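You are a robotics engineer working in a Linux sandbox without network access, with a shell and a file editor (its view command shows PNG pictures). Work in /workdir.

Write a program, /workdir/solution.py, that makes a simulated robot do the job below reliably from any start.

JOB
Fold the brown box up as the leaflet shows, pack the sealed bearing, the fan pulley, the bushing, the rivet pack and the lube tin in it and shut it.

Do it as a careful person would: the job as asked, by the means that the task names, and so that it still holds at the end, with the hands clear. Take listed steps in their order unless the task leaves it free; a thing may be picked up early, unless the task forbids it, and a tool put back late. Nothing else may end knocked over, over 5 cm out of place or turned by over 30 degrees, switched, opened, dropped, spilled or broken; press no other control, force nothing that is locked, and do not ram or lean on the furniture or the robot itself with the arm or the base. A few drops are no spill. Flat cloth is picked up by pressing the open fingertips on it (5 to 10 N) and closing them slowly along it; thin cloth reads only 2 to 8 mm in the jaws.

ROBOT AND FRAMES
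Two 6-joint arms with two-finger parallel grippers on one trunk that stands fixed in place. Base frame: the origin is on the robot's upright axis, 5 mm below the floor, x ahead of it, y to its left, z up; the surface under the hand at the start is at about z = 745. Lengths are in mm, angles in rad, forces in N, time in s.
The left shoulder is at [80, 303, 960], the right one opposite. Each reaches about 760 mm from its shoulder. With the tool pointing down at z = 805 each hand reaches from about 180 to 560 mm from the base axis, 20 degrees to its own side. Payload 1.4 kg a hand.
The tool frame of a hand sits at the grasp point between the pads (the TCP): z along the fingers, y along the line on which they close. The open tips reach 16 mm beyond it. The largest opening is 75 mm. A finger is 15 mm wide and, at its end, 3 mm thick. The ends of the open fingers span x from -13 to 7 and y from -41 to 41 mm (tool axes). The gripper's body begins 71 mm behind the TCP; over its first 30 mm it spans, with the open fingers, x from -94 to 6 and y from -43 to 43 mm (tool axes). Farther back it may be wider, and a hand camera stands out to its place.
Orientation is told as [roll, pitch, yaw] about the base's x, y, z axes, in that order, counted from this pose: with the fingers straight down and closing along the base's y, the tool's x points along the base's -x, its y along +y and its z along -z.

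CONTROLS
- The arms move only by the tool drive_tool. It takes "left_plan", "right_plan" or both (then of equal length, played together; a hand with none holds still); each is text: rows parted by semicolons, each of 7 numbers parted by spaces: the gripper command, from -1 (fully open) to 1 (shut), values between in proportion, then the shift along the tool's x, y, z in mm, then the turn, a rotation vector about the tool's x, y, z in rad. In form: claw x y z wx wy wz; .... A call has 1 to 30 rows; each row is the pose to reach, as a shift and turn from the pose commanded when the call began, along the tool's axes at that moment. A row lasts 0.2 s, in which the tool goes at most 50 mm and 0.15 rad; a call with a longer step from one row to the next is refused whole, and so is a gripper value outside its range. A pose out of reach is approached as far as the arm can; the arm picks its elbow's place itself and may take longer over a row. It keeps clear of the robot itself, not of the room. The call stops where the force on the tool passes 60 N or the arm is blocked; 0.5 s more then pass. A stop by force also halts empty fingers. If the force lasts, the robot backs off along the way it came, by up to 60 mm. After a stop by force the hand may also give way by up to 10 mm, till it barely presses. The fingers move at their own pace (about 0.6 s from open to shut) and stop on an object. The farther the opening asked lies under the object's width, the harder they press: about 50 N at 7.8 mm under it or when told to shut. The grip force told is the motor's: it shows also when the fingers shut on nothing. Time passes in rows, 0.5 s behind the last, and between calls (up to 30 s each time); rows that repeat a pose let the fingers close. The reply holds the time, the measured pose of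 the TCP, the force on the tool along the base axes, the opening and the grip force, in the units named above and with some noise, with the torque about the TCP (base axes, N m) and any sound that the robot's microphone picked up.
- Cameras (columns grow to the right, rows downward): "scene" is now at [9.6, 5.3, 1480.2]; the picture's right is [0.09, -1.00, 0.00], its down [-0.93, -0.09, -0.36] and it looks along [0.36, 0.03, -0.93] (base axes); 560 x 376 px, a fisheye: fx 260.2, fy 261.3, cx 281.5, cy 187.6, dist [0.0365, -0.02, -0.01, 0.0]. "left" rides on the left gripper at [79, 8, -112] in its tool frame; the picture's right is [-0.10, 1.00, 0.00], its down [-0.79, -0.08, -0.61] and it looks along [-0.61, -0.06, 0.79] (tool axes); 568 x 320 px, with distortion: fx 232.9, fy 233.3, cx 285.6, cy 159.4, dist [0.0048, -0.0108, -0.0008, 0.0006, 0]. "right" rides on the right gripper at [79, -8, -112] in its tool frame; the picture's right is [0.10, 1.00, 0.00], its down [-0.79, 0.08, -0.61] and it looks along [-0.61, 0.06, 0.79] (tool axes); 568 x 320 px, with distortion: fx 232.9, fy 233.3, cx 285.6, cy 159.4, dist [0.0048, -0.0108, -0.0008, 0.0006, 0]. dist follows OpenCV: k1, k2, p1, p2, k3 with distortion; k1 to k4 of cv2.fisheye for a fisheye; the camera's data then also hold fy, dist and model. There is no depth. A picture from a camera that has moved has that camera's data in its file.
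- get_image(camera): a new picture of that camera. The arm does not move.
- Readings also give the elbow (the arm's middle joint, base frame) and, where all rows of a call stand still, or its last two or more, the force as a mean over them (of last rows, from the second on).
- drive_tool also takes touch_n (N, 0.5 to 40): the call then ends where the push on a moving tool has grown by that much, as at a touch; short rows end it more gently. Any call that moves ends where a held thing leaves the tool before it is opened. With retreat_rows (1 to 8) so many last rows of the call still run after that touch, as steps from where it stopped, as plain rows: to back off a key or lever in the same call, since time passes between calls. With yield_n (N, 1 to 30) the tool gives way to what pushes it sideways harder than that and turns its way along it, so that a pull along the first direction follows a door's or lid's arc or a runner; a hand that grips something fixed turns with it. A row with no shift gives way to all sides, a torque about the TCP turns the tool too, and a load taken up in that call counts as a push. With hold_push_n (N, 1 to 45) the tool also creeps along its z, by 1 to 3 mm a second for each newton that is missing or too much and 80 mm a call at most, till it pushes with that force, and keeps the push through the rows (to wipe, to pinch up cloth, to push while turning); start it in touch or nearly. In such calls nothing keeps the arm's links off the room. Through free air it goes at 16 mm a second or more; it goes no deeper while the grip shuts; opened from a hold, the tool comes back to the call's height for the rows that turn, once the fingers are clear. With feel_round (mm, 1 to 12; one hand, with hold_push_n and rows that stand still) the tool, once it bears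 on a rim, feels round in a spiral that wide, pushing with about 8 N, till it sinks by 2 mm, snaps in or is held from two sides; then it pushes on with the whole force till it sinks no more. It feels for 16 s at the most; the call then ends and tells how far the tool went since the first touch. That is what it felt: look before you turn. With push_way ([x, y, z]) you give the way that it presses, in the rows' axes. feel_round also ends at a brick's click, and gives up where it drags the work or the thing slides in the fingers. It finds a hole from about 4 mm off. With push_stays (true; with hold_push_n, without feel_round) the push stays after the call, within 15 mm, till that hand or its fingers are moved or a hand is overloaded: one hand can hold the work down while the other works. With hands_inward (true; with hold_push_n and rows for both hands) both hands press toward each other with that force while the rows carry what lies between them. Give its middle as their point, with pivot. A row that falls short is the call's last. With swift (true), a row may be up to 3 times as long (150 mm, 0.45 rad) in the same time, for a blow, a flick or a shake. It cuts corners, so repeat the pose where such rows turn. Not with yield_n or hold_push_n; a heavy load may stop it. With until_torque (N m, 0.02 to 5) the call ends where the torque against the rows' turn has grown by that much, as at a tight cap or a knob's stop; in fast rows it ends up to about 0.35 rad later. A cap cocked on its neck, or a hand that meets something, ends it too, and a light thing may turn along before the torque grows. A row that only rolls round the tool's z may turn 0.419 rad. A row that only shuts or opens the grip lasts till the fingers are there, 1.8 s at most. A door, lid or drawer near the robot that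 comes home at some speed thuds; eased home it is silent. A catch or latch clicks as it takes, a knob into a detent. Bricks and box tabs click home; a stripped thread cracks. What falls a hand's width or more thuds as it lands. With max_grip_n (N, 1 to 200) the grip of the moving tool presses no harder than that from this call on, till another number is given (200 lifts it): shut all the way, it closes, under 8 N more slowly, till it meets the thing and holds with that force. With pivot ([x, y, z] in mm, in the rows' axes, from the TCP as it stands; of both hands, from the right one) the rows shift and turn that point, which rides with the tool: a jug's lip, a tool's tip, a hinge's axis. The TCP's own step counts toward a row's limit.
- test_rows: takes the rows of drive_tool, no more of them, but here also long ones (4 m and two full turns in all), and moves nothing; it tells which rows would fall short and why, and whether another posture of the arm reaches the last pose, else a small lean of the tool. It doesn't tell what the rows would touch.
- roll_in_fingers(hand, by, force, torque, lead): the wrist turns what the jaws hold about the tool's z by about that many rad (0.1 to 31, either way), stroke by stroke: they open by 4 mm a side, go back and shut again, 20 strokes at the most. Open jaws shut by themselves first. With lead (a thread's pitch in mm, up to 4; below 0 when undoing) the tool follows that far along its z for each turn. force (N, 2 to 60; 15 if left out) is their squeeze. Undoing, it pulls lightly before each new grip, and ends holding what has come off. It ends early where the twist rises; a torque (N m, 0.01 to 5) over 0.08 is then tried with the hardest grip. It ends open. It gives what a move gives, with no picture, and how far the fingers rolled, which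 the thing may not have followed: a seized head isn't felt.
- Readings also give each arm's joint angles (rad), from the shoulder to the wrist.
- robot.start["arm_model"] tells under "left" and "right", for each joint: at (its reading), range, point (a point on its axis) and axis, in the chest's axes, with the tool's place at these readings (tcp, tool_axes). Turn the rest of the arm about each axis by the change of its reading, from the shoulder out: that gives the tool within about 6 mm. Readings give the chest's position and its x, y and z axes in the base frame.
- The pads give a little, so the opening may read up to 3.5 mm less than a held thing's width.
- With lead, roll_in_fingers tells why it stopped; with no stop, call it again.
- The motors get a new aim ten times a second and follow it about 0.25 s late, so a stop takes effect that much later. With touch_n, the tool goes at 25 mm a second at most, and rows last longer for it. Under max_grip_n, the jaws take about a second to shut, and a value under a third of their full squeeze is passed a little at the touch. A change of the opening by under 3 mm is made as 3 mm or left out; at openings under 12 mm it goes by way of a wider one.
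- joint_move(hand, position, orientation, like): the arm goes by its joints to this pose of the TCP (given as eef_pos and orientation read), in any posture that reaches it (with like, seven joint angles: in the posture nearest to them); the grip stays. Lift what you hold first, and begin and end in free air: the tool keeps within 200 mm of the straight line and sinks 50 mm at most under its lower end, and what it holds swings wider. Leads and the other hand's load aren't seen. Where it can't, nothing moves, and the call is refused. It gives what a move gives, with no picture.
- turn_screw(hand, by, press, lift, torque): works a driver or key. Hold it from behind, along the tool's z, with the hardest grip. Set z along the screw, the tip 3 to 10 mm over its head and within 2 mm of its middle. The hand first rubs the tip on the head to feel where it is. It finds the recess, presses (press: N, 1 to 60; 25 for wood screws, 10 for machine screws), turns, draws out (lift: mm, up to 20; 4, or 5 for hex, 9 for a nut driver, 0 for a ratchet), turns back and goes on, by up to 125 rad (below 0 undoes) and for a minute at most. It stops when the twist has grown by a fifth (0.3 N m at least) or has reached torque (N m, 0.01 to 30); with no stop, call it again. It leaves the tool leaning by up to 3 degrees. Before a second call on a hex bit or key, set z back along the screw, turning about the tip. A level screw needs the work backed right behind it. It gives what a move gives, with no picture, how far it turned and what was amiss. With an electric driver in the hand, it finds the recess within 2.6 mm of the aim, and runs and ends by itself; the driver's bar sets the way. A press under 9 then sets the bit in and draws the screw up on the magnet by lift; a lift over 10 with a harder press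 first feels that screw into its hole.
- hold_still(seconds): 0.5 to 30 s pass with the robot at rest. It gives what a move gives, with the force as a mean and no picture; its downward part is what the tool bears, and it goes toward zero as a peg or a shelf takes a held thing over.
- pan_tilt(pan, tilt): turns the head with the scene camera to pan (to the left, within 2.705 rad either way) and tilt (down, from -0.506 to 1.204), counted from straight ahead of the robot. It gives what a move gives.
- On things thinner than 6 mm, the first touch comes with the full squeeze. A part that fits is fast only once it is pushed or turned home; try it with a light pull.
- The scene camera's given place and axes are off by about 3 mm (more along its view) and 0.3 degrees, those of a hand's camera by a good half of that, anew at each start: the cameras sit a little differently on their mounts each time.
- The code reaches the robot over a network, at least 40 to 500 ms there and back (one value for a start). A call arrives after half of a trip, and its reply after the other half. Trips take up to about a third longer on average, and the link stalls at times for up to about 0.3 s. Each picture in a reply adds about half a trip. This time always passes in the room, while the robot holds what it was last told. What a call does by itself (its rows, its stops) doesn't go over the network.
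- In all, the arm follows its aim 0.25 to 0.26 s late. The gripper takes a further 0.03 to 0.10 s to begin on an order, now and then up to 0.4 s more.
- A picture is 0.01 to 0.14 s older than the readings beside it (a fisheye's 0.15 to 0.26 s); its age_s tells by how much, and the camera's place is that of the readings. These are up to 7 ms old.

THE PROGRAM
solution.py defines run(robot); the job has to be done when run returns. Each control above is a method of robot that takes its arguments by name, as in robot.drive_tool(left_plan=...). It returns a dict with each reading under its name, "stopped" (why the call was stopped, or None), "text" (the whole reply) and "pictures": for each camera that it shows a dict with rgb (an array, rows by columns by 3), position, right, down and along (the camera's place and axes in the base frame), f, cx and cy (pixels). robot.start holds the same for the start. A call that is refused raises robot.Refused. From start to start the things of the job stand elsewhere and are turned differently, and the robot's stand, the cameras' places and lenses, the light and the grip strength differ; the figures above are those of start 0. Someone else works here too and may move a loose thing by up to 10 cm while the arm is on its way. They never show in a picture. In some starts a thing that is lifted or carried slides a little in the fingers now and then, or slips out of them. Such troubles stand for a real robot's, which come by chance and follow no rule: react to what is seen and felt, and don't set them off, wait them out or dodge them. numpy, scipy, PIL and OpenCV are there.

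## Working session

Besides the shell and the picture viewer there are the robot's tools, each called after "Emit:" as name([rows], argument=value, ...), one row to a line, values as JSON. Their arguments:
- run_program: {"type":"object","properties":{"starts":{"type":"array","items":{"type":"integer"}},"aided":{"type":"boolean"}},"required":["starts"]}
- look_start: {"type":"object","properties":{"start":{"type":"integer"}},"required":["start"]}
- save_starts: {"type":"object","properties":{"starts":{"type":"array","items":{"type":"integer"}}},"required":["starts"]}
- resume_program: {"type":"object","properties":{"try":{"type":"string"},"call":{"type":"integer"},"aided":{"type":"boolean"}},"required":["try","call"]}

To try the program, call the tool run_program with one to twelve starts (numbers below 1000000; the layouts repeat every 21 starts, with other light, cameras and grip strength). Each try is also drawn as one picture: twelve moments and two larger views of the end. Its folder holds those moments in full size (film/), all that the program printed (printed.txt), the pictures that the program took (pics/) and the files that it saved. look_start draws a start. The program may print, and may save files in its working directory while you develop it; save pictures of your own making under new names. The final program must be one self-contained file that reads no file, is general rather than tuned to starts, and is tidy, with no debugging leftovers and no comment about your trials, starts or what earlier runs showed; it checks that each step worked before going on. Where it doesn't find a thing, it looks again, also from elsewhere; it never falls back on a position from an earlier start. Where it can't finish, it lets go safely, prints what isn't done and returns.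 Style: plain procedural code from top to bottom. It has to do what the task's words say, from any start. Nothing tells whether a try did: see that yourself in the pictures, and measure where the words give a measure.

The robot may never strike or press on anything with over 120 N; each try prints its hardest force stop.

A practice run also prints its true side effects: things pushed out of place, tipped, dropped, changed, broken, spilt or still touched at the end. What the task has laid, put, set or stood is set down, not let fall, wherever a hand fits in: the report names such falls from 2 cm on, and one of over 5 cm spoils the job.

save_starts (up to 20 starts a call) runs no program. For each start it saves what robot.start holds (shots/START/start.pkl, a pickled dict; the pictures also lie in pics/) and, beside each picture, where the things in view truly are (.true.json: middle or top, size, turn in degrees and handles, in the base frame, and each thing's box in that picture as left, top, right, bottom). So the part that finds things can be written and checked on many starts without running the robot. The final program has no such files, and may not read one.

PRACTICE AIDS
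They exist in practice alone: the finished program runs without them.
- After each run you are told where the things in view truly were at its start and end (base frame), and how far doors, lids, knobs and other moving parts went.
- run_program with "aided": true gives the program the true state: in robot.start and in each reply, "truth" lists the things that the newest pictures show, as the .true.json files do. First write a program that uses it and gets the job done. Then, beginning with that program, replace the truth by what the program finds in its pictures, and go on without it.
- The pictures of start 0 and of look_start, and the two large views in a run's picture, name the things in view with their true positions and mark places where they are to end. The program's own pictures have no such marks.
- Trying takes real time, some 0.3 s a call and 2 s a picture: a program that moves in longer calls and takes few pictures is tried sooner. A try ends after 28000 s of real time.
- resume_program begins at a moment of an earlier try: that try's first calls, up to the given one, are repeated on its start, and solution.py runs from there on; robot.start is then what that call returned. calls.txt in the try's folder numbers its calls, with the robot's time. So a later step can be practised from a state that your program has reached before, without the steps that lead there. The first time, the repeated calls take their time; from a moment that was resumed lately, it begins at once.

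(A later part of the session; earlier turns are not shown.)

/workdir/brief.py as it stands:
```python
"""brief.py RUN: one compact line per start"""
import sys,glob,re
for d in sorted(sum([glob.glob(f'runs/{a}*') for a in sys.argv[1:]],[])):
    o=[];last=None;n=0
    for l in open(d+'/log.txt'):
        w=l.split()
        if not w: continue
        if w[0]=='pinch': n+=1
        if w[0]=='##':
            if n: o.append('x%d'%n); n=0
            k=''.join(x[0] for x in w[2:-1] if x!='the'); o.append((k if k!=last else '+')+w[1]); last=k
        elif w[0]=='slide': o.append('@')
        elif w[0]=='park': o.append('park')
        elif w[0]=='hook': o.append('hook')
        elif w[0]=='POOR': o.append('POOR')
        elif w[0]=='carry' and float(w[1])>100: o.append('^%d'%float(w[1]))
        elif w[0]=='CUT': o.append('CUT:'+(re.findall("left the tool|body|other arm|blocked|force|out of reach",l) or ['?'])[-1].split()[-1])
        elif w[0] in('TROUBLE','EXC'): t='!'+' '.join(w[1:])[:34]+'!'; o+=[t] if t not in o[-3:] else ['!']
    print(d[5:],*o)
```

Emit:
run_program(starts=[42,48,44,46,47,51,52,55], aided=true)

```text
start 42: the program ran to its end; ended at 316 s after 175 calls; force stops 0; side effects: none; picture: runs/069_start42/film.png
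truly, at the start (base frame, mm): brown box middle [442.0, -243.0, 746.0], turned 20.0 degrees; sealed bearing middle [250.0, -423.0, 753.0], turned 36.0 degrees; brown box inside top [441.0, -242.0, 748.0], turned 20.0 degrees; fan pulley middle [346.0, -598.0, 755.0], turned -125.0 degrees; bushing middle [340.0, -443.0, 753.0], turned 142.0 degrees; rivet pack middle [586.0, 59.0, 754.0], turned 164.0 degrees; lube tin middle [520.0, 286.0, 755.0], turned 0.0 degrees; brown box left side middle [324.0, -286.0, 746.0], turned to 0.0 degrees (shut 90.0, open 0.0); brown box left front ear middle [364.0, -396.0, 746.0], turned to -0.0 degrees (shut 90.0, open 0.0); brown box left back ear middle [285.0, -177.0, 746.0], turned to 0.0 degrees (shut 90.0, open 0.0); brown box front wall middle [481.0, -352.0, 746.0], turned to -0.0 degrees (shut 90.0, open 0.0); brown box wall top middle [490.0, -378.0, 746.0], turned to -0.0 degrees (shut 90.0, open 0.0); brown box back wall middle [403.0, -134.0, 746.0], turned to -0.0 degrees (shut 90.0, open 0.0); brown box inner wall middle [500.0, -403.0, 746.0], turned to 0.0 degrees (shut 90.0, open 0.0); brown box lid flap middle [329.0, 69.0, 746.0], turned to 0.0 degrees (shut 90.0, open 0.0); brown box left lid wing middle [255.0, -67.0, 746.0], turned to 0.0 degrees (shut 90.0, open 0.0)
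truly, at the end (base frame, mm): brown box middle [527.0, -121.0, 746.0], turned 6.0 degrees; sealed bearing middle [250.0, -423.0, 753.0], turned 36.0 degrees; brown box inside top [527.0, -120.0, 748.0], turned 6.0 degrees; fan pulley middle [346.0, -598.0, 755.0], turned -125.0 degrees; bushing middle [338.0, -445.0, 753.0], turned 142.0 degrees; rivet pack middle [733.0, 96.0, 754.0], turned -178.0 degrees; lube tin middle [520.0, 286.0, 755.0], turned 0.0 degrees; brown box left front ear middle [415.0, -251.0, 746.0], turned to 0.2 degrees (shut 90.0, open 0.0); brown box left side middle [402.0, -135.0, 746.0], turned to 0.0 degrees (shut 90.0, open 0.0); brown box left lid wing middle [388.0, 94.0, 746.0], turned to 0.0 degrees (shut 90.0, open 0.0); brown box lid flap middle [492.0, 209.0, 746.0], turned to 0.0 degrees (shut 90.0, open 0.0); brown box inner wall middle [546.0, -290.0, 746.0], turned to -0.0 degrees (shut 90.0, open 0.0); brown box wall top middle [543.0, -264.0, 746.0], turned to -0.0 degrees (shut 90.0, open 0.0); brown box front wall middle [540.0, -236.0, 746.0], turned to 0.0 degrees (shut 90.0, open 0.0); brown box left back ear middle [390.0, -20.0, 746.0], turned to 0.2 degrees (shut 90.0, open 0.0); brown box lid middle [503.0, 104.0, 746.0], turned to 0.0 degrees (shut 90.0, open 0.0)
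truly, parts that move: brown box left side turns from 90 (shut) to 0 (open) degrees: 0 at the start, 0 to 2.1 on the way, 0 at the end; brown box left front ear turns from 90 (shut) to 0 (open) degrees: -0 at the start, -0 to 0.2 on the way, 0.2 at the end; brown box left back ear turns from 90 (shut) to 0 (open) degrees: 0 at the start, 0 to 0.2 on the way, 0.2 at the end; brown box front wall turns from 90 (shut) to 0 (open) degrees: -0 at the start, -0 to 0.2 on the way, 0 at the end; brown box wall top turns from 90 (shut) to 0 (open) degrees: -0 at the start, -0 to -0 on the way, -0 at the end; brown box back wall turns from 90 (shut) to 0 (open) degrees: -0 at the start, -0 to -0 on the way, -0 at the end; brown box inner wall turns from 90 (shut) to 0 (open) degrees: 0 at the start, 0 to 0 on the way, -0 at the end; brown box lid flap turns from 90 (shut) to 0 (open) degrees: 0 at the start, 0 to 0 on the way, 0 at the end
Stopped, could not fold the left side. Not done: folding the sides and ears, folding the front wall, folding the back wall and lid, packing the parts, shutting the box.

start 48: the program ran to its end; ended at 2092 s after 1045 calls; force stops 0; side effects: none; picture: runs/069_start48/film.png
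truly, at the start (base frame, mm): brown box middle [477.0, 45.0, 733.0], turned -24.0 degrees; sealed bearing middle [610.0, -186.0, 740.0], turned -79.0 degrees; brown box inside top [478.0, 46.0, 734.0], turned -24.0 degrees; fan pulley middle [392.0, -250.0, 742.0], turned 65.0 degrees; bushing middle [447.0, -372.0, 740.0], turned 111.0 degrees; rivet pack middle [353.0, 332.0, 743.0], turned 172.0 degrees; lube tin middle [381.0, 547.0, 742.0], turned 67.0 degrees; brown box left side middle [363.0, 97.0, 733.0], turned to 0.0 degrees (shut 90.0, open 0.0); brown box left back ear middle [410.0, 201.0, 733.0], turned to 0.0 degrees (shut 90.0, open 0.0); brown box left front ear middle [314.0, -10.0, 733.0], turned to -0.0 degrees (shut 90.0, open 0.0); brown box back wall middle [525.0, 150.0, 733.0], turned to -0.0 degrees (shut 90.0, open 0.0); brown box front wall middle [430.0, -61.0, 733.0], turned to -0.0 degrees (shut 90.0, open 0.0); brown box left lid wing middle [466.0, 302.0, 733.0], turned to 0.0 degrees (shut 90.0, open 0.0); brown box wall top middle [418.0, -86.0, 733.0], turned to -0.0 degrees (shut 90.0, open 0.0); brown box inner wall middle [407.0, -110.0, 733.0], turned to 0.0 degrees (shut 90.0, open 0.0); brown box lid middle [570.0, 251.0, 733.0], turned to 0.0 degrees (shut 90.0, open 0.0)
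truly, at the end (base frame, mm): brown box middle [453.0, -197.0, 733.0], turned -20.0 degrees; sealed bearing middle [710.0, -234.0, 740.0], turned -59.0 degrees; brown box inside top [454.0, -195.0, 734.0], turned -20.0 degrees; fan pulley middle [367.0, -473.0, 742.0], turned 64.0 degrees; bushing middle [451.0, -190.0, 743.0], turned -65.0 degrees; rivet pack middle [408.0, -52.0, 755.0], turned -116.0 degrees; lube tin middle [395.0, -201.0, 745.0], turned 13.0 degrees; brown box wall top middle [423.0, -280.0, 781.0], turned to 83.3 degrees (shut 90.0, open 0.0); brown box left side middle [358.0, -162.0, 757.0], turned to 89.9 degrees (shut 90.0, open 0.0); brown box front wall middle [422.0, -283.0, 757.0], turned to 89.4 degrees (shut 90.0, open 0.0); brown box inner wall middle [425.0, -276.0, 758.0], turned to 95.8 degrees (shut 90.0, open 0.0); brown box left back ear middle [412.0, -91.0, 757.0], turned to 96.9 degrees (shut 90.0, open 0.0); brown box left lid wing middle [424.0, 56.0, 751.0], turned to 26.2 degrees (shut 90.0, open 0.0); brown box right side middle [549.0, -231.0, 757.0], turned to 88.8 degrees (shut 90.0, open 0.0); brown box back wall middle [493.0, -88.0, 733.0], turned to -0.0 degrees (shut 90.0, open 0.0); brown box right back ear middle [553.0, -141.0, 758.0], turned to 94.8 degrees (shut 90.0, open 0.0)
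truly, parts that move: brown box left side turns from 90 (shut) to 0 (open) degrees: 0 at the start, 0 to 140.1 on the way, 89.9 at the end; brown box left back ear turns from 90 (shut) to 0 (open) degrees: 0 at the start, -11.6 to 155.5 on the way, 96.9 at the end; brown box left front ear turns from 90 (shut) to 0 (open) degrees: -0 at the start, -11.6 to 142.2 on the way, 89.6 at the end; brown box back wall turns from 90 (shut) to 0 (open) degrees: -0 at the start, -1 to 48.7 on the way, -0 at the end; brown box front wall turns from 90 (shut) to 0 (open) degrees: -0 at the start, -0.8 to 92 on the way, 89.4 at the end; brown box left lid wing turns from 90 (shut) to 0 (open) degrees: 0 at the start, 0 to 58.6 on the way, 26.2 at the end; brown box wall top turns from 90 (shut) to 0 (open) degrees: -0 at the start, -0.1 to 85 on the way, 83.3 at the end; brown box inner wall turns from 90 (shut) to 0 (open) degrees: 0 at the start, 0 to 119.5 on the way, 95.8 at the end
pack the sealed bearing: the sealed bearing has moved
pack the sealed bearing: no hand gets at the sealed bearing
pack the sealed bearing: no hand gets at the sealed bearing
pack the sealed bearing: no hand gets at the sealed bearing
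pack the sealed bearing: no hand gets at the sealed bearing
pack the sealed bearing: no hand gets at the sealed bearing
pack the sealed bearing: no hand gets at the sealed bearing
pack the sealed bearing: no hand gets at the sealed bearing
pack the sealed bearing: no hand gets at the sealed bearing
Stopped, could not pack the sealed bearing. Not done: packing the parts, shutting the box.

start 44: the program ran to its end; ended at 3908 s after 1609 calls; force stops 2, the hardest at 74 N; side effects: none; picture: runs/069_start44/film.png
truly, at the start (base frame, mm): brown box middle [445.0, 58.0, 748.0], turned 33.0 degrees; sealed bearing middle [600.0, -205.0, 755.0], turned -58.0 degrees; brown box inside top [444.0, 59.0, 749.0], turned 33.0 degrees; fan pulley middle [757.0, -239.0, 757.0], turned -114.0 degrees; bushing middle [387.0, -320.0, 755.0], turned 138.0 degrees; rivet pack middle [629.0, 542.0, 757.0], turned -161.0 degrees; lube tin middle [702.0, 433.0, 757.0], turned 161.0 degrees; brown box lid flap middle [264.0, 336.0, 748.0], turned to 0.0 degrees (shut 90.0, open 0.0); brown box right lid wing middle [417.0, 313.0, 748.0], turned to 0.0 degrees (shut 90.0, open 0.0); brown box lid middle [322.0, 248.0, 748.0], turned to -0.0 degrees (shut 90.0, open 0.0); brown box left lid wing middle [223.0, 187.0, 748.0], turned to 0.0 degrees (shut 90.0, open 0.0); brown box left front ear middle [404.0, -109.0, 748.0], turned to -0.0 degrees (shut 90.0, open 0.0); brown box right back ear middle [488.0, 223.0, 748.0], turned to 0.0 degrees (shut 90.0, open 0.0); brown box back wall middle [382.0, 155.0, 748.0], turned to -0.0 degrees (shut 90.0, open 0.0)
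truly, at the end (base frame, mm): brown box middle [405.0, -211.0, 748.0], turned -7.0 degrees; sealed bearing middle [458.0, -169.0, 758.0], turned 9.0 degrees; brown box inside top [406.0, -210.0, 749.0], turned -7.0 degrees; fan pulley middle [358.0, -157.0, 760.0], turned 7.0 degrees; bushing middle [405.0, -201.0, 758.0], turned -26.0 degrees; rivet pack middle [355.0, -234.0, 760.0], turned 165.0 degrees; lube tin middle [445.0, -239.0, 760.0], turned 102.0 degrees; brown box left side middle [304.0, -199.0, 772.0], turned to 88.5 degrees (shut 90.0, open 0.0); brown box wall top middle [395.0, -299.0, 796.0], turned to 78.3 degrees (shut 90.0, open 0.0); brown box inner wall middle [395.0, -295.0, 773.0], turned to 100.6 degrees (shut 90.0, open 0.0); brown box front wall middle [394.0, -303.0, 772.0], turned to 89.5 degrees (shut 90.0, open 0.0); brown box left lid wing middle [322.0, -53.0, 871.0], turned to 73.8 degrees (shut 90.0, open 0.0); brown box left back ear middle [341.0, -115.0, 772.0], turned to 90.7 degrees (shut 90.0, open 0.0); brown box back wall middle [418.0, -103.0, 765.0], turned to 44.6 degrees (shut 90.0, open 0.0); brown box lid middle [425.0, -51.0, 860.0], turned to 20.8 degrees (shut 90.0, open 0.0); brown box lid flap middle [428.0, -28.0, 953.0], turned to 67.8 degrees (shut 90.0, open 0.0)
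truly, parts that move: brown box lid flap turns from 90 (shut) to 0 (open) degrees: 0 at the start, 0 to 116.4 on the way, 67.8 at the end; brown box right lid wing turns from 90 (shut) to 0 (open) degrees: 0 at the start, 0 to 158.8 on the way, 86.4 at the end; brown box lid turns from 90 (shut) to 0 (open) degrees: -0 at the start, -0.6 to 42.2 on the way, 20.8 at the end; brown box left lid wing turns from 90 (shut) to 0 (open) degrees: 0 at the start, -0.1 to 140.8 on the way, 73.8 at the end; brown box left front ear turns from 90 (shut) to 0 (open) degrees: -0 at the start, -7.1 to 137.3 on the way, 89.6 at the end; brown box right back ear turns from 90 (shut) to 0 (open) degrees: 0 at the start, -0.3 to 153.4 on the way, 91.2 at the end; brown box back wall turns from 90 (shut) to 0 (open) degrees: -0 at the start, -1.1 to 91.1 on the way, 44.6 at the end; brown box left back ear turns from 90 (shut) to 0 (open) degrees: 0 at the start, -7.1 to 153.5 on the way, 90.7 at the end
lock the inner wall: a move was cut short: stopped in row 4 (right hand): the force on the tool passed its limit at 74 N (the readings are from after the stop); the commanded pose is now the measured one
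lock the inner wall: a move was cut short: stopped in row 3 (right hand): the force on the tool passed its limit at 65 N (the readings are from after the stop); the commanded pose is now the measured one
shut the lid: the box does not look as it should
Stopped, the box does not look as it should. Not done: shutting the box.

start 46: the program ran to its end; ended at 2380 s after 980 calls; force stops 0; side effects: none; picture: runs/069_start46/film.png
truly, at the start (base frame, mm): brown box middle [460.0, -89.0, 745.0], turned 140.0 degrees; sealed bearing middle [485.0, -550.0, 752.0], turned -163.0 degrees; brown box inside top [459.0, -90.0, 746.0], turned 140.0 degrees; fan pulley middle [478.0, -659.0, 755.0], turned 87.0 degrees; bushing middle [379.0, -568.0, 752.0], turned 168.0 degrees; rivet pack middle [430.0, 173.0, 754.0], turned -62.0 degrees; lube tin middle [714.0, 34.0, 753.0], turned 6.0 degrees; brown box right side middle [364.0, -8.0, 745.0], turned to 0.0 degrees (shut 90.0, open 0.0); brown box right back ear middle [290.0, -97.0, 745.0], turned to 0.0 degrees (shut 90.0, open 0.0); brown box right front ear middle [439.0, 82.0, 745.0], turned to -0.0 degrees (shut 90.0, open 0.0); brown box right lid wing middle [225.0, -191.0, 745.0], turned to 0.0 degrees (shut 90.0, open 0.0); brown box back wall middle [386.0, -178.0, 745.0], turned to -0.0 degrees (shut 90.0, open 0.0); brown box front wall middle [535.0, 0.0, 745.0], turned to -0.0 degrees (shut 90.0, open 0.0); brown box wall top middle [552.0, 21.0, 745.0], turned to -0.0 degrees (shut 90.0, open 0.0); brown box lid middle [316.0, -263.0, 745.0], turned to -0.0 degrees (shut 90.0, open 0.0); brown box inner wall middle [569.0, 42.0, 745.0], turned to -0.0 degrees (shut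 90.0, open 0.0)
truly, at the end (base frame, mm): brown box middle [454.0, 129.0, 745.0], turned -177.0 degrees; sealed bearing middle [423.0, 87.0, 773.0], turned -28.0 degrees; brown box inside top [454.0, 128.0, 746.0], turned -177.0 degrees; fan pulley middle [404.0, 150.0, 758.0], turned 147.0 degrees; bushing middle [435.0, 87.0, 755.0], turned -94.0 degrees; rivet pack middle [509.0, 382.0, 754.0], turned 9.0 degrees; lube tin middle [492.0, 160.0, 756.0], turned -38.0 degrees; brown box right side middle [353.0, 124.0, 769.0], turned to 90.8 degrees (shut 90.0, open 0.0); brown box wall top middle [449.0, 218.0, 794.0], turned to 77.0 degrees (shut 90.0, open 0.0); brown box front wall middle [449.0, 221.0, 769.0], turned to 89.6 degrees (shut 90.0, open 0.0); brown box inner wall middle [449.0, 214.0, 771.0], turned to 102.0 degrees (shut 90.0, open 0.0); brown box right lid wing middle [368.0, -45.0, 858.0], turned to 92.4 degrees (shut 90.0, open 0.0); brown box lid flap middle [467.0, -101.0, 930.0], turned to 56.7 degrees (shut 90.0, open 0.0); brown box right back ear middle [385.0, 36.0, 768.0], turned to 87.8 degrees (shut 90.0, open 0.0); brown box lid middle [464.0, -52.0, 844.0], turned to 10.1 degrees (shut 90.0, open 0.0); brown box left side middle [556.0, 135.0, 769.0], turned to 88.7 degrees (shut 90.0, open 0.0)
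truly, parts that move: brown box right side turns from 90 (shut) to 0 (open) degrees: 0 at the start, 0 to 140.4 on the way, 90.8 at the end; brown box right back ear turns from 90 (shut) to 0 (open) degrees: 0 at the start, -12.2 to 156 on the way, 87.8 at the end; brown box right front ear turns from 90 (shut) to 0 (open) degrees: -0 at the start, -12.2 to 139.3 on the way, 89.6 at the end; brown box right lid wing turns from 90 (shut) to 0 (open) degrees: 0 at the start, 0 to 155.3 on the way, 92.4 at the end; brown box back wall turns from 90 (shut) to 0 (open) degrees: -0 at the start, -1.2 to 90.5 on the way, 41.1 at the end; brown box front wall turns from 90 (shut) to 0 (open) degrees: -0 at the start, -1.5 to 93.4 on the way, 89.6 at the end; brown box wall top turns from 90 (shut) to 0 (open) degrees: -0 at the start, -0.2 to 87.3 on the way, 77 at the end; brown box lid turns from 90 (shut) to 0 (open) degrees: -0 at the start, -0 to 25.7 on the way, 10.1 at the end
pack the bushing: the bushing has moved
pack the rivet pack: no hand gets at the rivet pack
pack the rivet pack: no hand gets at the rivet pack
pack the rivet pack: no hand gets at the rivet pack
pack the rivet pack: no hand gets at the rivet pack
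pack the rivet pack: no hand gets at the rivet pack
pack the rivet pack: no hand gets at the rivet pack
Stopped, could not pack the rivet pack. Not done: packing the parts, shutting the box.

start 47: the program ran to its end; ended at 2165 s after 839 calls; force stops 0; side effects: none; picture: runs/069_start47/film.png
truly, at the start (base frame, mm): brown box middle [488.0, -5.0, 742.0], turned 25.0 degrees; sealed bearing middle [440.0, -351.0, 749.0], turned 67.0 degrees; brown box inside top [488.0, -3.0, 744.0], turned 25.0 degrees; bushing middle [417.0, -261.0, 749.0], turned 170.0 degrees; rivet pack middle [348.0, 424.0, 752.0], turned -70.0 degrees; lube tin middle [521.0, 423.0, 750.0], turned -58.0 degrees; brown box left side middle [375.0, -58.0, 742.0], turned to 0.0 degrees (shut 90.0, open 0.0); brown box left front ear middle [424.0, -164.0, 742.0], turned to -0.0 degrees (shut 90.0, open 0.0); brown box left back ear middle [326.0, 47.0, 742.0], turned to 0.0 degrees (shut 90.0, open 0.0); brown box lid flap middle [348.0, 297.0, 742.0], turned to 0.0 degrees (shut 90.0, open 0.0); brown box front wall middle [537.0, -109.0, 742.0], turned to -0.0 degrees (shut 90.0, open 0.0); brown box wall top middle [549.0, -134.0, 742.0], turned to -0.0 degrees (shut 90.0, open 0.0); brown box inner wall middle [560.0, -159.0, 742.0], turned to 0.0 degrees (shut 90.0, open 0.0); brown box back wall middle [439.0, 100.0, 742.0], turned to -0.0 degrees (shut 90.0, open 0.0); brown box left lid wing middle [286.0, 154.0, 742.0], turned to 0.0 degrees (shut 90.0, open 0.0); brown box right lid wing middle [496.0, 252.0, 742.0], turned to 0.0 degrees (shut 90.0, open 0.0)
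truly, at the end (base frame, mm): brown box middle [386.0, -281.0, 742.0], turned -6.0 degrees; sealed bearing middle [428.0, -325.0, 752.0], turned 53.0 degrees; brown box inside top [386.0, -279.0, 744.0], turned -6.0 degrees; fan pulley middle [434.0, -247.0, 755.0], turned 46.0 degrees; bushing middle [387.0, -276.0, 752.0], turned -2.0 degrees; rivet pack middle [329.0, -304.0, 755.0], turned 151.0 degrees; lube tin middle [350.0, -233.0, 753.0], turned -12.0 degrees; brown box left lid wing middle [302.0, -160.0, 868.0], turned to 90.8 degrees (shut 90.0, open 0.0); brown box left side middle [285.0, -270.0, 766.0], turned to 90.1 degrees (shut 90.0, open 0.0); brown box wall top middle [377.0, -369.0, 791.0], turned to 80.8 degrees (shut 90.0, open 0.0); brown box lid flap middle [399.0, -166.0, 952.0], turned to 88.2 degrees (shut 90.0, open 0.0); brown box left back ear middle [322.0, -185.0, 766.0], turned to 90.3 degrees (shut 90.0, open 0.0); brown box inner wall middle [377.0, -365.0, 768.0], turned to 98.2 degrees (shut 90.0, open 0.0); brown box front wall middle [377.0, -372.0, 766.0], turned to 89.5 degrees (shut 90.0, open 0.0); brown box lid middle [400.0, -152.0, 864.0], turned to 39.6 degrees (shut 90.0, open 0.0); brown box back wall middle [398.0, -173.0, 760.0], turned to 46.8 degrees (shut 90.0, open 0.0)
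truly, parts that move: brown box left side turns from 90 (shut) to 0 (open) degrees: 0 at the start, 0 to 138.3 on the way, 90.1 at the end; brown box left front ear turns from 90 (shut) to 0 (open) degrees: -0 at the start, -7.8 to 135.4 on the way, 89.6 at the end; brown box left back ear turns from 90 (shut) to 0 (open) degrees: 0 at the start, -7.8 to 157.1 on the way, 90.3 at the end; brown box lid flap turns from 90 (shut) to 0 (open) degrees: 0 at the start, 0 to 146.3 on the way, 88.2 at the end; brown box front wall turns from 90 (shut) to 0 (open) degrees: -0 at the start, -0.1 to 92.5 on the way, 89.5 at the end; brown box wall top turns from 90 (shut) to 0 (open) degrees: -0 at the start, -0.2 to 95.6 on the way, 80.8 at the end; brown box inner wall turns from 90 (shut) to 0 (open) degrees: 0 at the start, 0 to 109.8 on the way, 98.2 at the end; brown box back wall turns from 90 (shut) to 0 (open) degrees: -0 at the start, -1.1 to 90.6 on the way, 46.8 at the end
pack the lube tin: the lube tin has moved
shut the lid: no arm has room to slide the box
shut the lid: no arm has room to slide the box
shut the lid: no arm has room to slide the box
Stopped, could not shut the lid. Not done: shutting the box.

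start 51: the program ran to its end; ended at 1982 s after 824 calls; force stops 0; side effects: none; picture: runs/069_start51/film.png
truly, at the start (base frame, mm): brown box middle [502.0, 87.0, 748.0], turned 45.0 degrees; sealed bearing middle [503.0, -233.0, 754.0], turned -28.0 degrees; brown box inside top [501.0, 88.0, 750.0], turned 45.0 degrees; fan pulley middle [640.0, -154.0, 758.0], turned -83.0 degrees; bushing middle [702.0, -66.0, 756.0], turned 120.0 degrees; rivet pack middle [473.0, 408.0, 757.0], turned 7.0 degrees; lube tin middle [591.0, 513.0, 757.0], turned -16.0 degrees; brown box lid flap middle [268.0, 324.0, 748.0], turned to 0.0 degrees (shut 90.0, open 0.0); brown box right lid wing middle [423.0, 332.0, 748.0], turned to 0.0 degrees (shut 90.0, open 0.0); brown box lid middle [343.0, 248.0, 748.0], turned to -0.0 degrees (shut 90.0, open 0.0); brown box right back ear middle [510.0, 257.0, 748.0], turned to 0.0 degrees (shut 90.0, open 0.0); brown box left front ear middle [495.0, -85.0, 748.0], turned to -0.0 degrees (shut 90.0, open 0.0)
truly, at the end (base frame, mm): brown box wall top middle [416.0, -208.0, 797.0], turned to 78.6 degrees (shut 90.0, open 0.0); brown box front wall middle [415.0, -212.0, 773.0], turned to 89.5 degrees (shut 90.0, open 0.0); brown box inner wall middle [417.0, -205.0, 774.0], turned to 100.4 degrees (shut 90.0, open 0.0); brown box left side middle [342.0, -96.0, 773.0], turned to 91.0 degrees (shut 90.0, open 0.0); brown box left lid wing middle [349.0, -93.0, 774.0], turned to 94.0 degrees (shut 90.0, open 0.0); brown box lid middle [442.0, -116.0, 793.0], turned to 94.6 degrees (shut 90.0, open 0.0); brown box left back ear middle [392.0, -18.0, 772.0], turned to 89.5 degrees (shut 90.0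, open 0.0); brown box right side middle [538.0, -150.0, 773.0], turned to 89.6 degrees (shut 90.0, open 0.0); brown box back wall middle [465.0, -34.0, 773.0], turned to 87.5 degrees (shut 90.0, open 0.0)
truly, parts that move: brown box lid flap turns from 90 (shut) to 0 (open) degrees: 0 at the start, 0 to 121.5 on the way, 85.2 at the end; brown box right lid wing turns from 90 (shut) to 0 (open) degrees: 0 at the start, 0 to 161.5 on the way, 96.1 at the end; brown box lid turns from 90 (shut) to 0 (open) degrees: -0 at the start, -0.6 to 94.7 on the way, 94.6 at the end; brown box right back ear turns from 90 (shut) to 0 (open) degrees: 0 at the start, -13.8 to 159.3 on the way, 94 at the end; brown box left front ear turns from 90 (shut) to 0 (open) degrees: -0 at the start, -8.4 to 144.5 on the way, 89.6 at the end; brown box left lid wing turns from 90 (shut) to 0 (open) degrees: 0 at the start, 0 to 159.1 on the way, 94 at the end; brown box back wall turns from 90 (shut) to 0 (open) degrees: -0 at the start, -0.4 to 90.6 on the way, 87.5 at the end; brown box left back ear turns from 90 (shut) to 0 (open) degrees: 0 at the start, -8.4 to 156.9 on the way, 89.5 at the end
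fold the right front ear: the sealed bearing has moved

start 52: the program ran to its end; ended at 2317 s after 875 calls; force stops 1, the hardest at 64 N; side effects: none; picture: runs/069_start52/film.png
truly, at the start (base frame, mm): brown box middle [435.0, -360.0, 749.0], turned -17.0 degrees; sealed bearing middle [453.0, -648.0, 755.0], turned 94.0 degrees; brown box inside top [436.0, -358.0, 751.0], turned -17.0 degrees; fan pulley middle [166.0, -566.0, 759.0], turned 131.0 degrees; bushing middle [131.0, -488.0, 756.0], turned -67.0 degrees; rivet pack middle [706.0, -101.0, 758.0], turned 49.0 degrees; lube tin middle [604.0, 75.0, 758.0], turned 180.0 degrees; brown box left front ear middle [281.0, -435.0, 749.0], turned to -0.0 degrees (shut 90.0, open 0.0); brown box inner wall middle [385.0, -522.0, 749.0], turned to 0.0 degrees (shut 90.0, open 0.0); brown box wall top middle [393.0, -497.0, 749.0], turned to -0.0 degrees (shut 90.0, open 0.0); brown box front wall middle [401.0, -470.0, 749.0], turned to -0.0 degrees (shut 90.0, open 0.0); brown box left side middle [315.0, -322.0, 749.0], turned to 0.0 degrees (shut 90.0, open 0.0)
truly, at the end (base frame, mm): brown box left side middle [372.0, -166.0, 773.0], turned to 89.7 degrees (shut 90.0, open 0.0); brown box left lid wing middle [378.0, -163.0, 775.0], turned to 92.6 degrees (shut 90.0, open 0.0); brown box wall top middle [471.0, -258.0, 797.0], turned to 87.3 degrees (shut 90.0, open 0.0); brown box front wall middle [471.0, -261.0, 773.0], turned to 89.4 degrees (shut 90.0, open 0.0); brown box inner wall middle [471.0, -254.0, 774.0], turned to 91.8 degrees (shut 90.0, open 0.0); brown box lid flap middle [471.0, -250.0, 771.0], turned to 86.3 degrees (shut 90.0, open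 0.0); brown box lid middle [474.0, -163.0, 794.0], turned to 93.6 degrees (shut 90.0, open 0.0); brown box left back ear middle [402.0, -80.0, 773.0], turned to 92.7 degrees (shut 90.0, open 0.0); brown box back wall middle [477.0, -77.0, 773.0], turned to 88.4 degrees (shut 90.0, open 0.0)
truly, parts that move: brown box left front ear turns from 90 (shut) to 0 (open) degrees: -0 at the start, -0 to 141.9 on the way, 89.6 at the end; brown box inner wall turns from 90 (shut) to 0 (open) degrees: 0 at the start, 0 to 123.8 on the way, 91.8 at the end; brown box wall top turns from 90 (shut) to 0 (open) degrees: -0 at the start, -1.5 to 89.6 on the way, 87.3 at the end; brown box front wall turns from 90 (shut) to 0 (open) degrees: -0 at the start, -0.1 to 91.1 on the way, 89.4 at the end; brown box left side turns from 90 (shut) to 0 (open) degrees: 0 at the start, 0 to 138.7 on the way, 89.7 at the end; brown box left back ear turns from 90 (shut) to 0 (open) degrees: 0 at the start, -8.8 to 157.3 on the way, 92.7 at the end; brown box back wall turns from 90 (shut) to 0 (open) degrees: -0 at the start, -0.3 to 90.8 on the way, 88.4 at the end; brown box left lid wing turns from 90 (shut) to 0 (open) degrees: 0 at the start, 0 to 156.2 on the way, 92.6 at the end
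lock the inner wall: a move was cut short: stopped in row 3 (right hand): the force on the tool passed its limit at 64 N (the readings are from after the stop); the commanded pose is now the measured one
pack the bushing: the jaws did not get the bushing
pack the bushing: the jaws did not get the bushing

start 55: the program ran to its end; ended at 1680 s after 730 calls; force stops 0; side effects: none; picture: runs/069_start55/film.png
truly, at the start (base frame, mm): brown box middle [424.0, 81.0, 747.0], turned 13.0 degrees; sealed bearing middle [429.0, -274.0, 754.0], turned 116.0 degrees; brown box inside top [424.0, 82.0, 749.0], turned 13.0 degrees; fan pulley middle [691.0, -50.0, 756.0], turned -35.0 degrees; bushing middle [345.0, -177.0, 755.0], turned 152.0 degrees; rivet pack middle [336.0, 585.0, 757.0], turned 56.0 degrees; lube tin middle [485.0, 499.0, 756.0], turned 153.0 degrees; brown box left back ear middle [276.0, 165.0, 747.0], turned to 0.0 degrees (shut 90.0, open 0.0); brown box left lid wing middle [261.0, 279.0, 747.0], turned to 0.0 degrees (shut 90.0, open 0.0); brown box back wall middle [399.0, 194.0, 747.0], turned to -0.0 degrees (shut 90.0, open 0.0); brown box left side middle [302.0, 53.0, 747.0], turned to 0.0 degrees (shut 90.0, open 0.0); brown box lid middle [374.0, 301.0, 747.0], turned to 0.0 degrees (shut 90.0, open 0.0); brown box lid flap middle [351.0, 405.0, 747.0], turned to 0.0 degrees (shut 90.0, open 0.0); brown box right back ear middle [521.0, 221.0, 747.0], turned to 0.0 degrees (shut 90.0, open 0.0); brown box right lid wing middle [486.0, 330.0, 747.0], turned to 0.0 degrees (shut 90.0, open 0.0); brown box left front ear middle [328.0, -61.0, 747.0], turned to -0.0 degrees (shut 90.0, open 0.0)
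truly, at the end (base frame, mm): brown box wall top middle [385.0, -233.0, 796.0], turned to 77.9 degrees (shut 90.0, open 0.0); brown box front wall middle [384.0, -236.0, 771.0], turned to 89.5 degrees (shut 90.0, open 0.0); brown box inner wall middle [386.0, -230.0, 773.0], turned to 101.0 degrees (shut 90.0, open 0.0); brown box lid flap middle [387.0, -225.0, 775.0], turned to 86.9 degrees (shut 90.0, open 0.0); brown box left side middle [314.0, -119.0, 771.0], turned to 89.5 degrees (shut 90.0, open 0.0); brown box left lid wing middle [321.0, -116.0, 776.0], turned to 93.1 degrees (shut 90.0, open 0.0); brown box lid middle [413.0, -142.0, 795.0], turned to 92.8 degrees (shut 90.0, open 0.0); brown box left back ear middle [366.0, -42.0, 771.0], turned to 89.4 degrees (shut 90.0, open 0.0); brown box right side middle [508.0, -179.0, 771.0], turned to 89.5 degrees (shut 90.0, open 0.0); brown box back wall middle [439.0, -60.0, 771.0], turned to 87.4 degrees (shut 90.0, open 0.0)
truly, parts that move: brown box left back ear turns from 90 (shut) to 0 (open) degrees: 0 at the start, -4.5 to 151 on the way, 89.4 at the end; brown box left lid wing turns from 90 (shut) to 0 (open) degrees: 0 at the start, 0 to 157 on the way, 93.1 at the end; brown box back wall turns from 90 (shut) to 0 (open) degrees: -0 at the start, -0.9 to 90.6 on the way, 87.4 at the end; brown box left side turns from 90 (shut) to 0 (open) degrees: 0 at the start, 0 to 136.7 on the way, 89.5 at the end; brown box lid turns from 90 (shut) to 0 (open) degrees: 0 at the start, -0.6 to 92.9 on the way, 92.8 at the end; brown box lid flap turns from 90 (shut) to 0 (open) degrees: 0 at the start, 0 to 119.9 on the way, 86.9 at the end; brown box right back ear turns from 90 (shut) to 0 (open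) degrees: 0 at the start, 0 to 156.2 on the way, 92 at the end; brown box right lid wing turns from 90 (shut) to 0 (open) degrees: 0 at the start, 0 to 162.9 on the way, 96.8 at the end
```

```bash
cd /workdir && python brief.py 069
```

```text
069_start42 fls54 x1 +74 x1 +92 x1 +109 @ x1 +138 x1 +156 x1 e175
069_start44 fls49 x7 frs118 @ x8 +203 x2 flfe228 @ park frfe272 flbe291 +309 frbe327 +345 liw363 x1 +380 x1 ffw397 POOR +420 liw443 +463 +503 +522 +541 +560 +579 CUT:tool CUT:force !a move was cut short: stopped in r! +607 CUT:tool CUT:tool CUT:force !a move was cut short: stopped in r! CUT:? +639 CUT:tool CUT:tool flw674 POOR CUT:body CUT:body CUT:body POOR POOR POOR POOR x8 +767 @ x8 +880 x8 +980 x8 +1079 x3 frw1112 POOR x8 +1195 x2 ff1220 x7 ll1297 @ rbw1327 @ pb1353 prp1372 ^170 plt1394 hook +1402 ^171 pfp1425 hook +1433 hook +1441 psb1459 sl1477 +1509 POOR +1542 @ +1585 POOR POOR !the box does not look as it should! POOR e1609
069_start46 frs51 x6 fls112 @ park x6 +199 x1 flfe216 frfe235 flbe254 @ +282 @ frbe310 +328 liw346 @ x1 +373 x1 +390 x1 +407 x1 +424 x1 +441 x1 ffw458 POOR +481 @ liw514 +534 flw557 @ x6 frw630 @ x8 ff723 x5 ll781 @ rbw811 @ pb837 ^121 !the bushing has moved! +846 ^121 pfp867 ^120 psb888 ^121 plt908 hook +917 prp935 hook +944 hook +953 hook +962 !no hand gets at the rivet pack! +965 ! +968 !no hand gets at the rivet pack! +971 ! +974 !no hand gets at the rivet pack! +977 ! e980
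069_start47 fls50 x7 frs119 @ park x5 flfe195 frfe214 flbe233 +251 frbe269 +287 liw305 x1 ffw322 liw345 +365 flw392 x4 frw435 x7 +512 x2 ff537 x3 ll571 @ rbw601 @ pb627 plt646 !the lube tin has moved! +655 prp676 ^121 pfp698 psb716 sl734 +766 +798 POOR +830 @ !no arm has room to slide the box! +833 @ ! +836 @ !no arm has room to slide the box! e839
069_start48 fls50 x3 +90 x6 frs147 @ park x3 +209 x5 +256 x1 flfe273 @ frfe302 +321 +339 flbe357 +375 frbe393 @ +421 @ liw449 x1 ffw466 liw489 CUT:tool flw518 x3 +555 x5 +610 x8 +693 @ x6 +764 POOR x5 frw813 @ x4 ff866 x3 ll900 rbw920 @ pb946 plt965 prp988 psb1012 !the sealed bearing has moved! +1021 !no hand gets at the sealed bearing! +1024 ! +1027 !no hand gets at the sealed bearing! +1030 ! +1033 !no hand gets at the sealed bearing! +1036 ! +1039 !no hand gets at the sealed bearing! +1042 ! e1045
069_start51 fls47 x6 frs106 @ x6 flfe175 frfe194 @ park !the sealed bearing has moved! +203 @ park flbe248 @ +276 frbe294 @ +322 liw340 @ x1 ffw368 liw391 @ flw425 @ x4 frw478 @ @ x4 ff541 x3 ll575 @ rbw605 @ pb631 hook +639 hook +647 hook +655 hook +663 plt681 hook +690 hook +698 @ prp729 ^121 pfp749 psb770 sl789 CUT:arm e824
069_start52 frs55 x5 fls106 x7 flfe173 frfe192 flbe211 @ +239 frbe257 +275 @ liw303 CUT:tool x1 ffw322 @ @ liw345 CUT:tool +389 CUT:force !a move was cut short: stopped in r! +418 +437 flw460 @ x3 frw505 @ x3 ff550 x3 ll584 @ park rbw629 @ pb655 CUT:body CUT:body CUT:body !the jaws did not get the bushing! +672 CUT:body CUT:body CUT:body !the jaws did not get the bushing! +690 CUT:body CUT:body CUT:body CUT:body CUT:body CUT:body plt719 ^171 prp742 hook +751 hook +759 hook +767 hook +776 hook +784 psb802 pfp821 sl843 e875
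069_start55 fls50 x8 frs127 @ park park x6 flfe226 frfe245 flbe264 +282 frbe300 +318 liw336 x1 ffw353 liw376 CUT:tool flw404 x5 frw455 x2 +480 x3 ff513 x3 ll547 rbw567 @ pb593 prp611 ^121 plt631 pfp653 hook +661 psb679 sl698 e730
```

```bash
cd /workdir && sed -n "/^## 54 /,/^## 109 /p" runs/069_start42/log.txt | cut -c1-220; echo; sed -n "/^## 50 /,/^## 147 /p" runs/069_start48/log.txt | grep -v "^look\|^fit" | cut -c1-200
```

```text
## 54 fold the left side t112
plan fold the left side r [-25.0,-1.0,0.5] [] 0.57
L57 0.94 @445,-244,20 err3,-1,1,0
short 1.9
short 1.4
short 1.5
 edge [61.0,44.2,0.1] tip -48,-22,-1 F -5,0,27 box=(495,-230,746,17,0)
 pinch 19 [61.0,50.6] want 43 tip -46,-22,1 F -3,1,23 box=(498,-230,746,18,0)
L70 0.96 Ls7(0) @471,-245,14
## 74 fold the left side t138
plan fold the left side r [0.0,-1.0,0.3] [] 0.32
short 1.5
 edge [63.6,45.8,4.5] tip -18,-3,0 F -5,-1,18 box=(553,-229,746,12,0)
 pinch 19 [63.6,47.3] want 51 tip -18,-3,1 F -2,0,20 
L88 0.97 Ls2 @496,-251,8
saw rivet pack [666. 81.] 0.87
## 92 fold the left side t167
plan fold the left side r [0.0,-1.0,0.2] [] 0.09
 edge [63.6,45.6,1.9] tip -19,-15,1 F -6,0,19 Ls=2 box=(579,-255,746,6,0)
 pinch 19 [63.6,47.8] want 44 tip -18,-16,1 F -2,-2,18 Ls=0 box=(582,-255,746,6,0)
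L105 0.97 Ls5(0) @524,-254,4
saw rivet pack [680. 84.] 0.82
## 109 fold the left side t195

## 50 fold the left side t101
plan fold the left side r [-25.0,1.0,0.3] [] 0.69
L53 0.93 @476,45,-24 err-1,0,4,0
short 1.9
short 1.9
short 1.8
 edge [65.9,58.8,14.8] tip -45,-38,-9 F -4,-2,31 Ls=6 box=(518,18,733,-25,0)
 pinch 19 [65.9,57.0] want 43 tip -44,-38,-8 F -1,-4,31 Ls=28
L66 0.96 Ls8 @485,42,-25
 edge [np.float64(66.69982145056215),61.0,20.7] tip -48,-40,-9 F -5,0,33 Ls=15 box=(521,15,733,-26,0)
 pinch 20 [np.float64(66.69982145056215),58.5] want 52 tip -47,-39,-8 F 0,-1,29 Ls=38
L76 0.95 Ls12 @489,37,-26
 edge [65.1,59.9,15.5] tip -49,-41,-9 F -5,-1,32 Ls=19 box=(523,8,733,-28,0)
 pinch 20 [65.1,57.4] want 56 tip -49,-40,-8 F -1,-2,30 Ls=42
L86 0.94 @498,32,-28
## 90 fold the left side t158
plan fold the left side r [-25.0,1.0,0.3] [] 0.59
 pinch 20 [67.3,58.8] want 58 tip -64,-33,-7 F -2,0,29 Ls=54 box=(514,19,733,-29,0)
L101 0.95 Ls19(23) @500,28,-30
 pinch 22 [68.1,56.6] want 65 tip -66,-32,-7 F -3,-1,30 Ls=64
L109 0.93 Ls28 @502,22,-31
 pinch 25 [68.5,53.6] want 78 tip -62,-33,-7 F -2,-1,31 Ls=75 box=(519,14,733,-32,0)
L117 0.94 Ls34 @509,20,-32
 pinch 27 [71.0,44.0] want 89 tip -56,-32,-8 F -1,0,29 Ls=96 box=(525,11,733,-33,0)
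L125 0.94 Ls45
 pinch 33 [70.3,35.9] want 115 tip -32,-28,-8 F 0,0,29 Ls=110 box=(544,3,733,-34,0)
L133 0.92 Ls58(53)
 pinch 41 [56.6,27.8] want 142 tip -25,-28,-9 F 0,-4,30 Lbe=-12 Lfe=-12 Ls=140
L143 0.91 Ls84 @515,16,-35 err-2,-5,4,0
L147 0.96 @519,21,-35 err2,0,4,0
## 147 fold the right side t255
```

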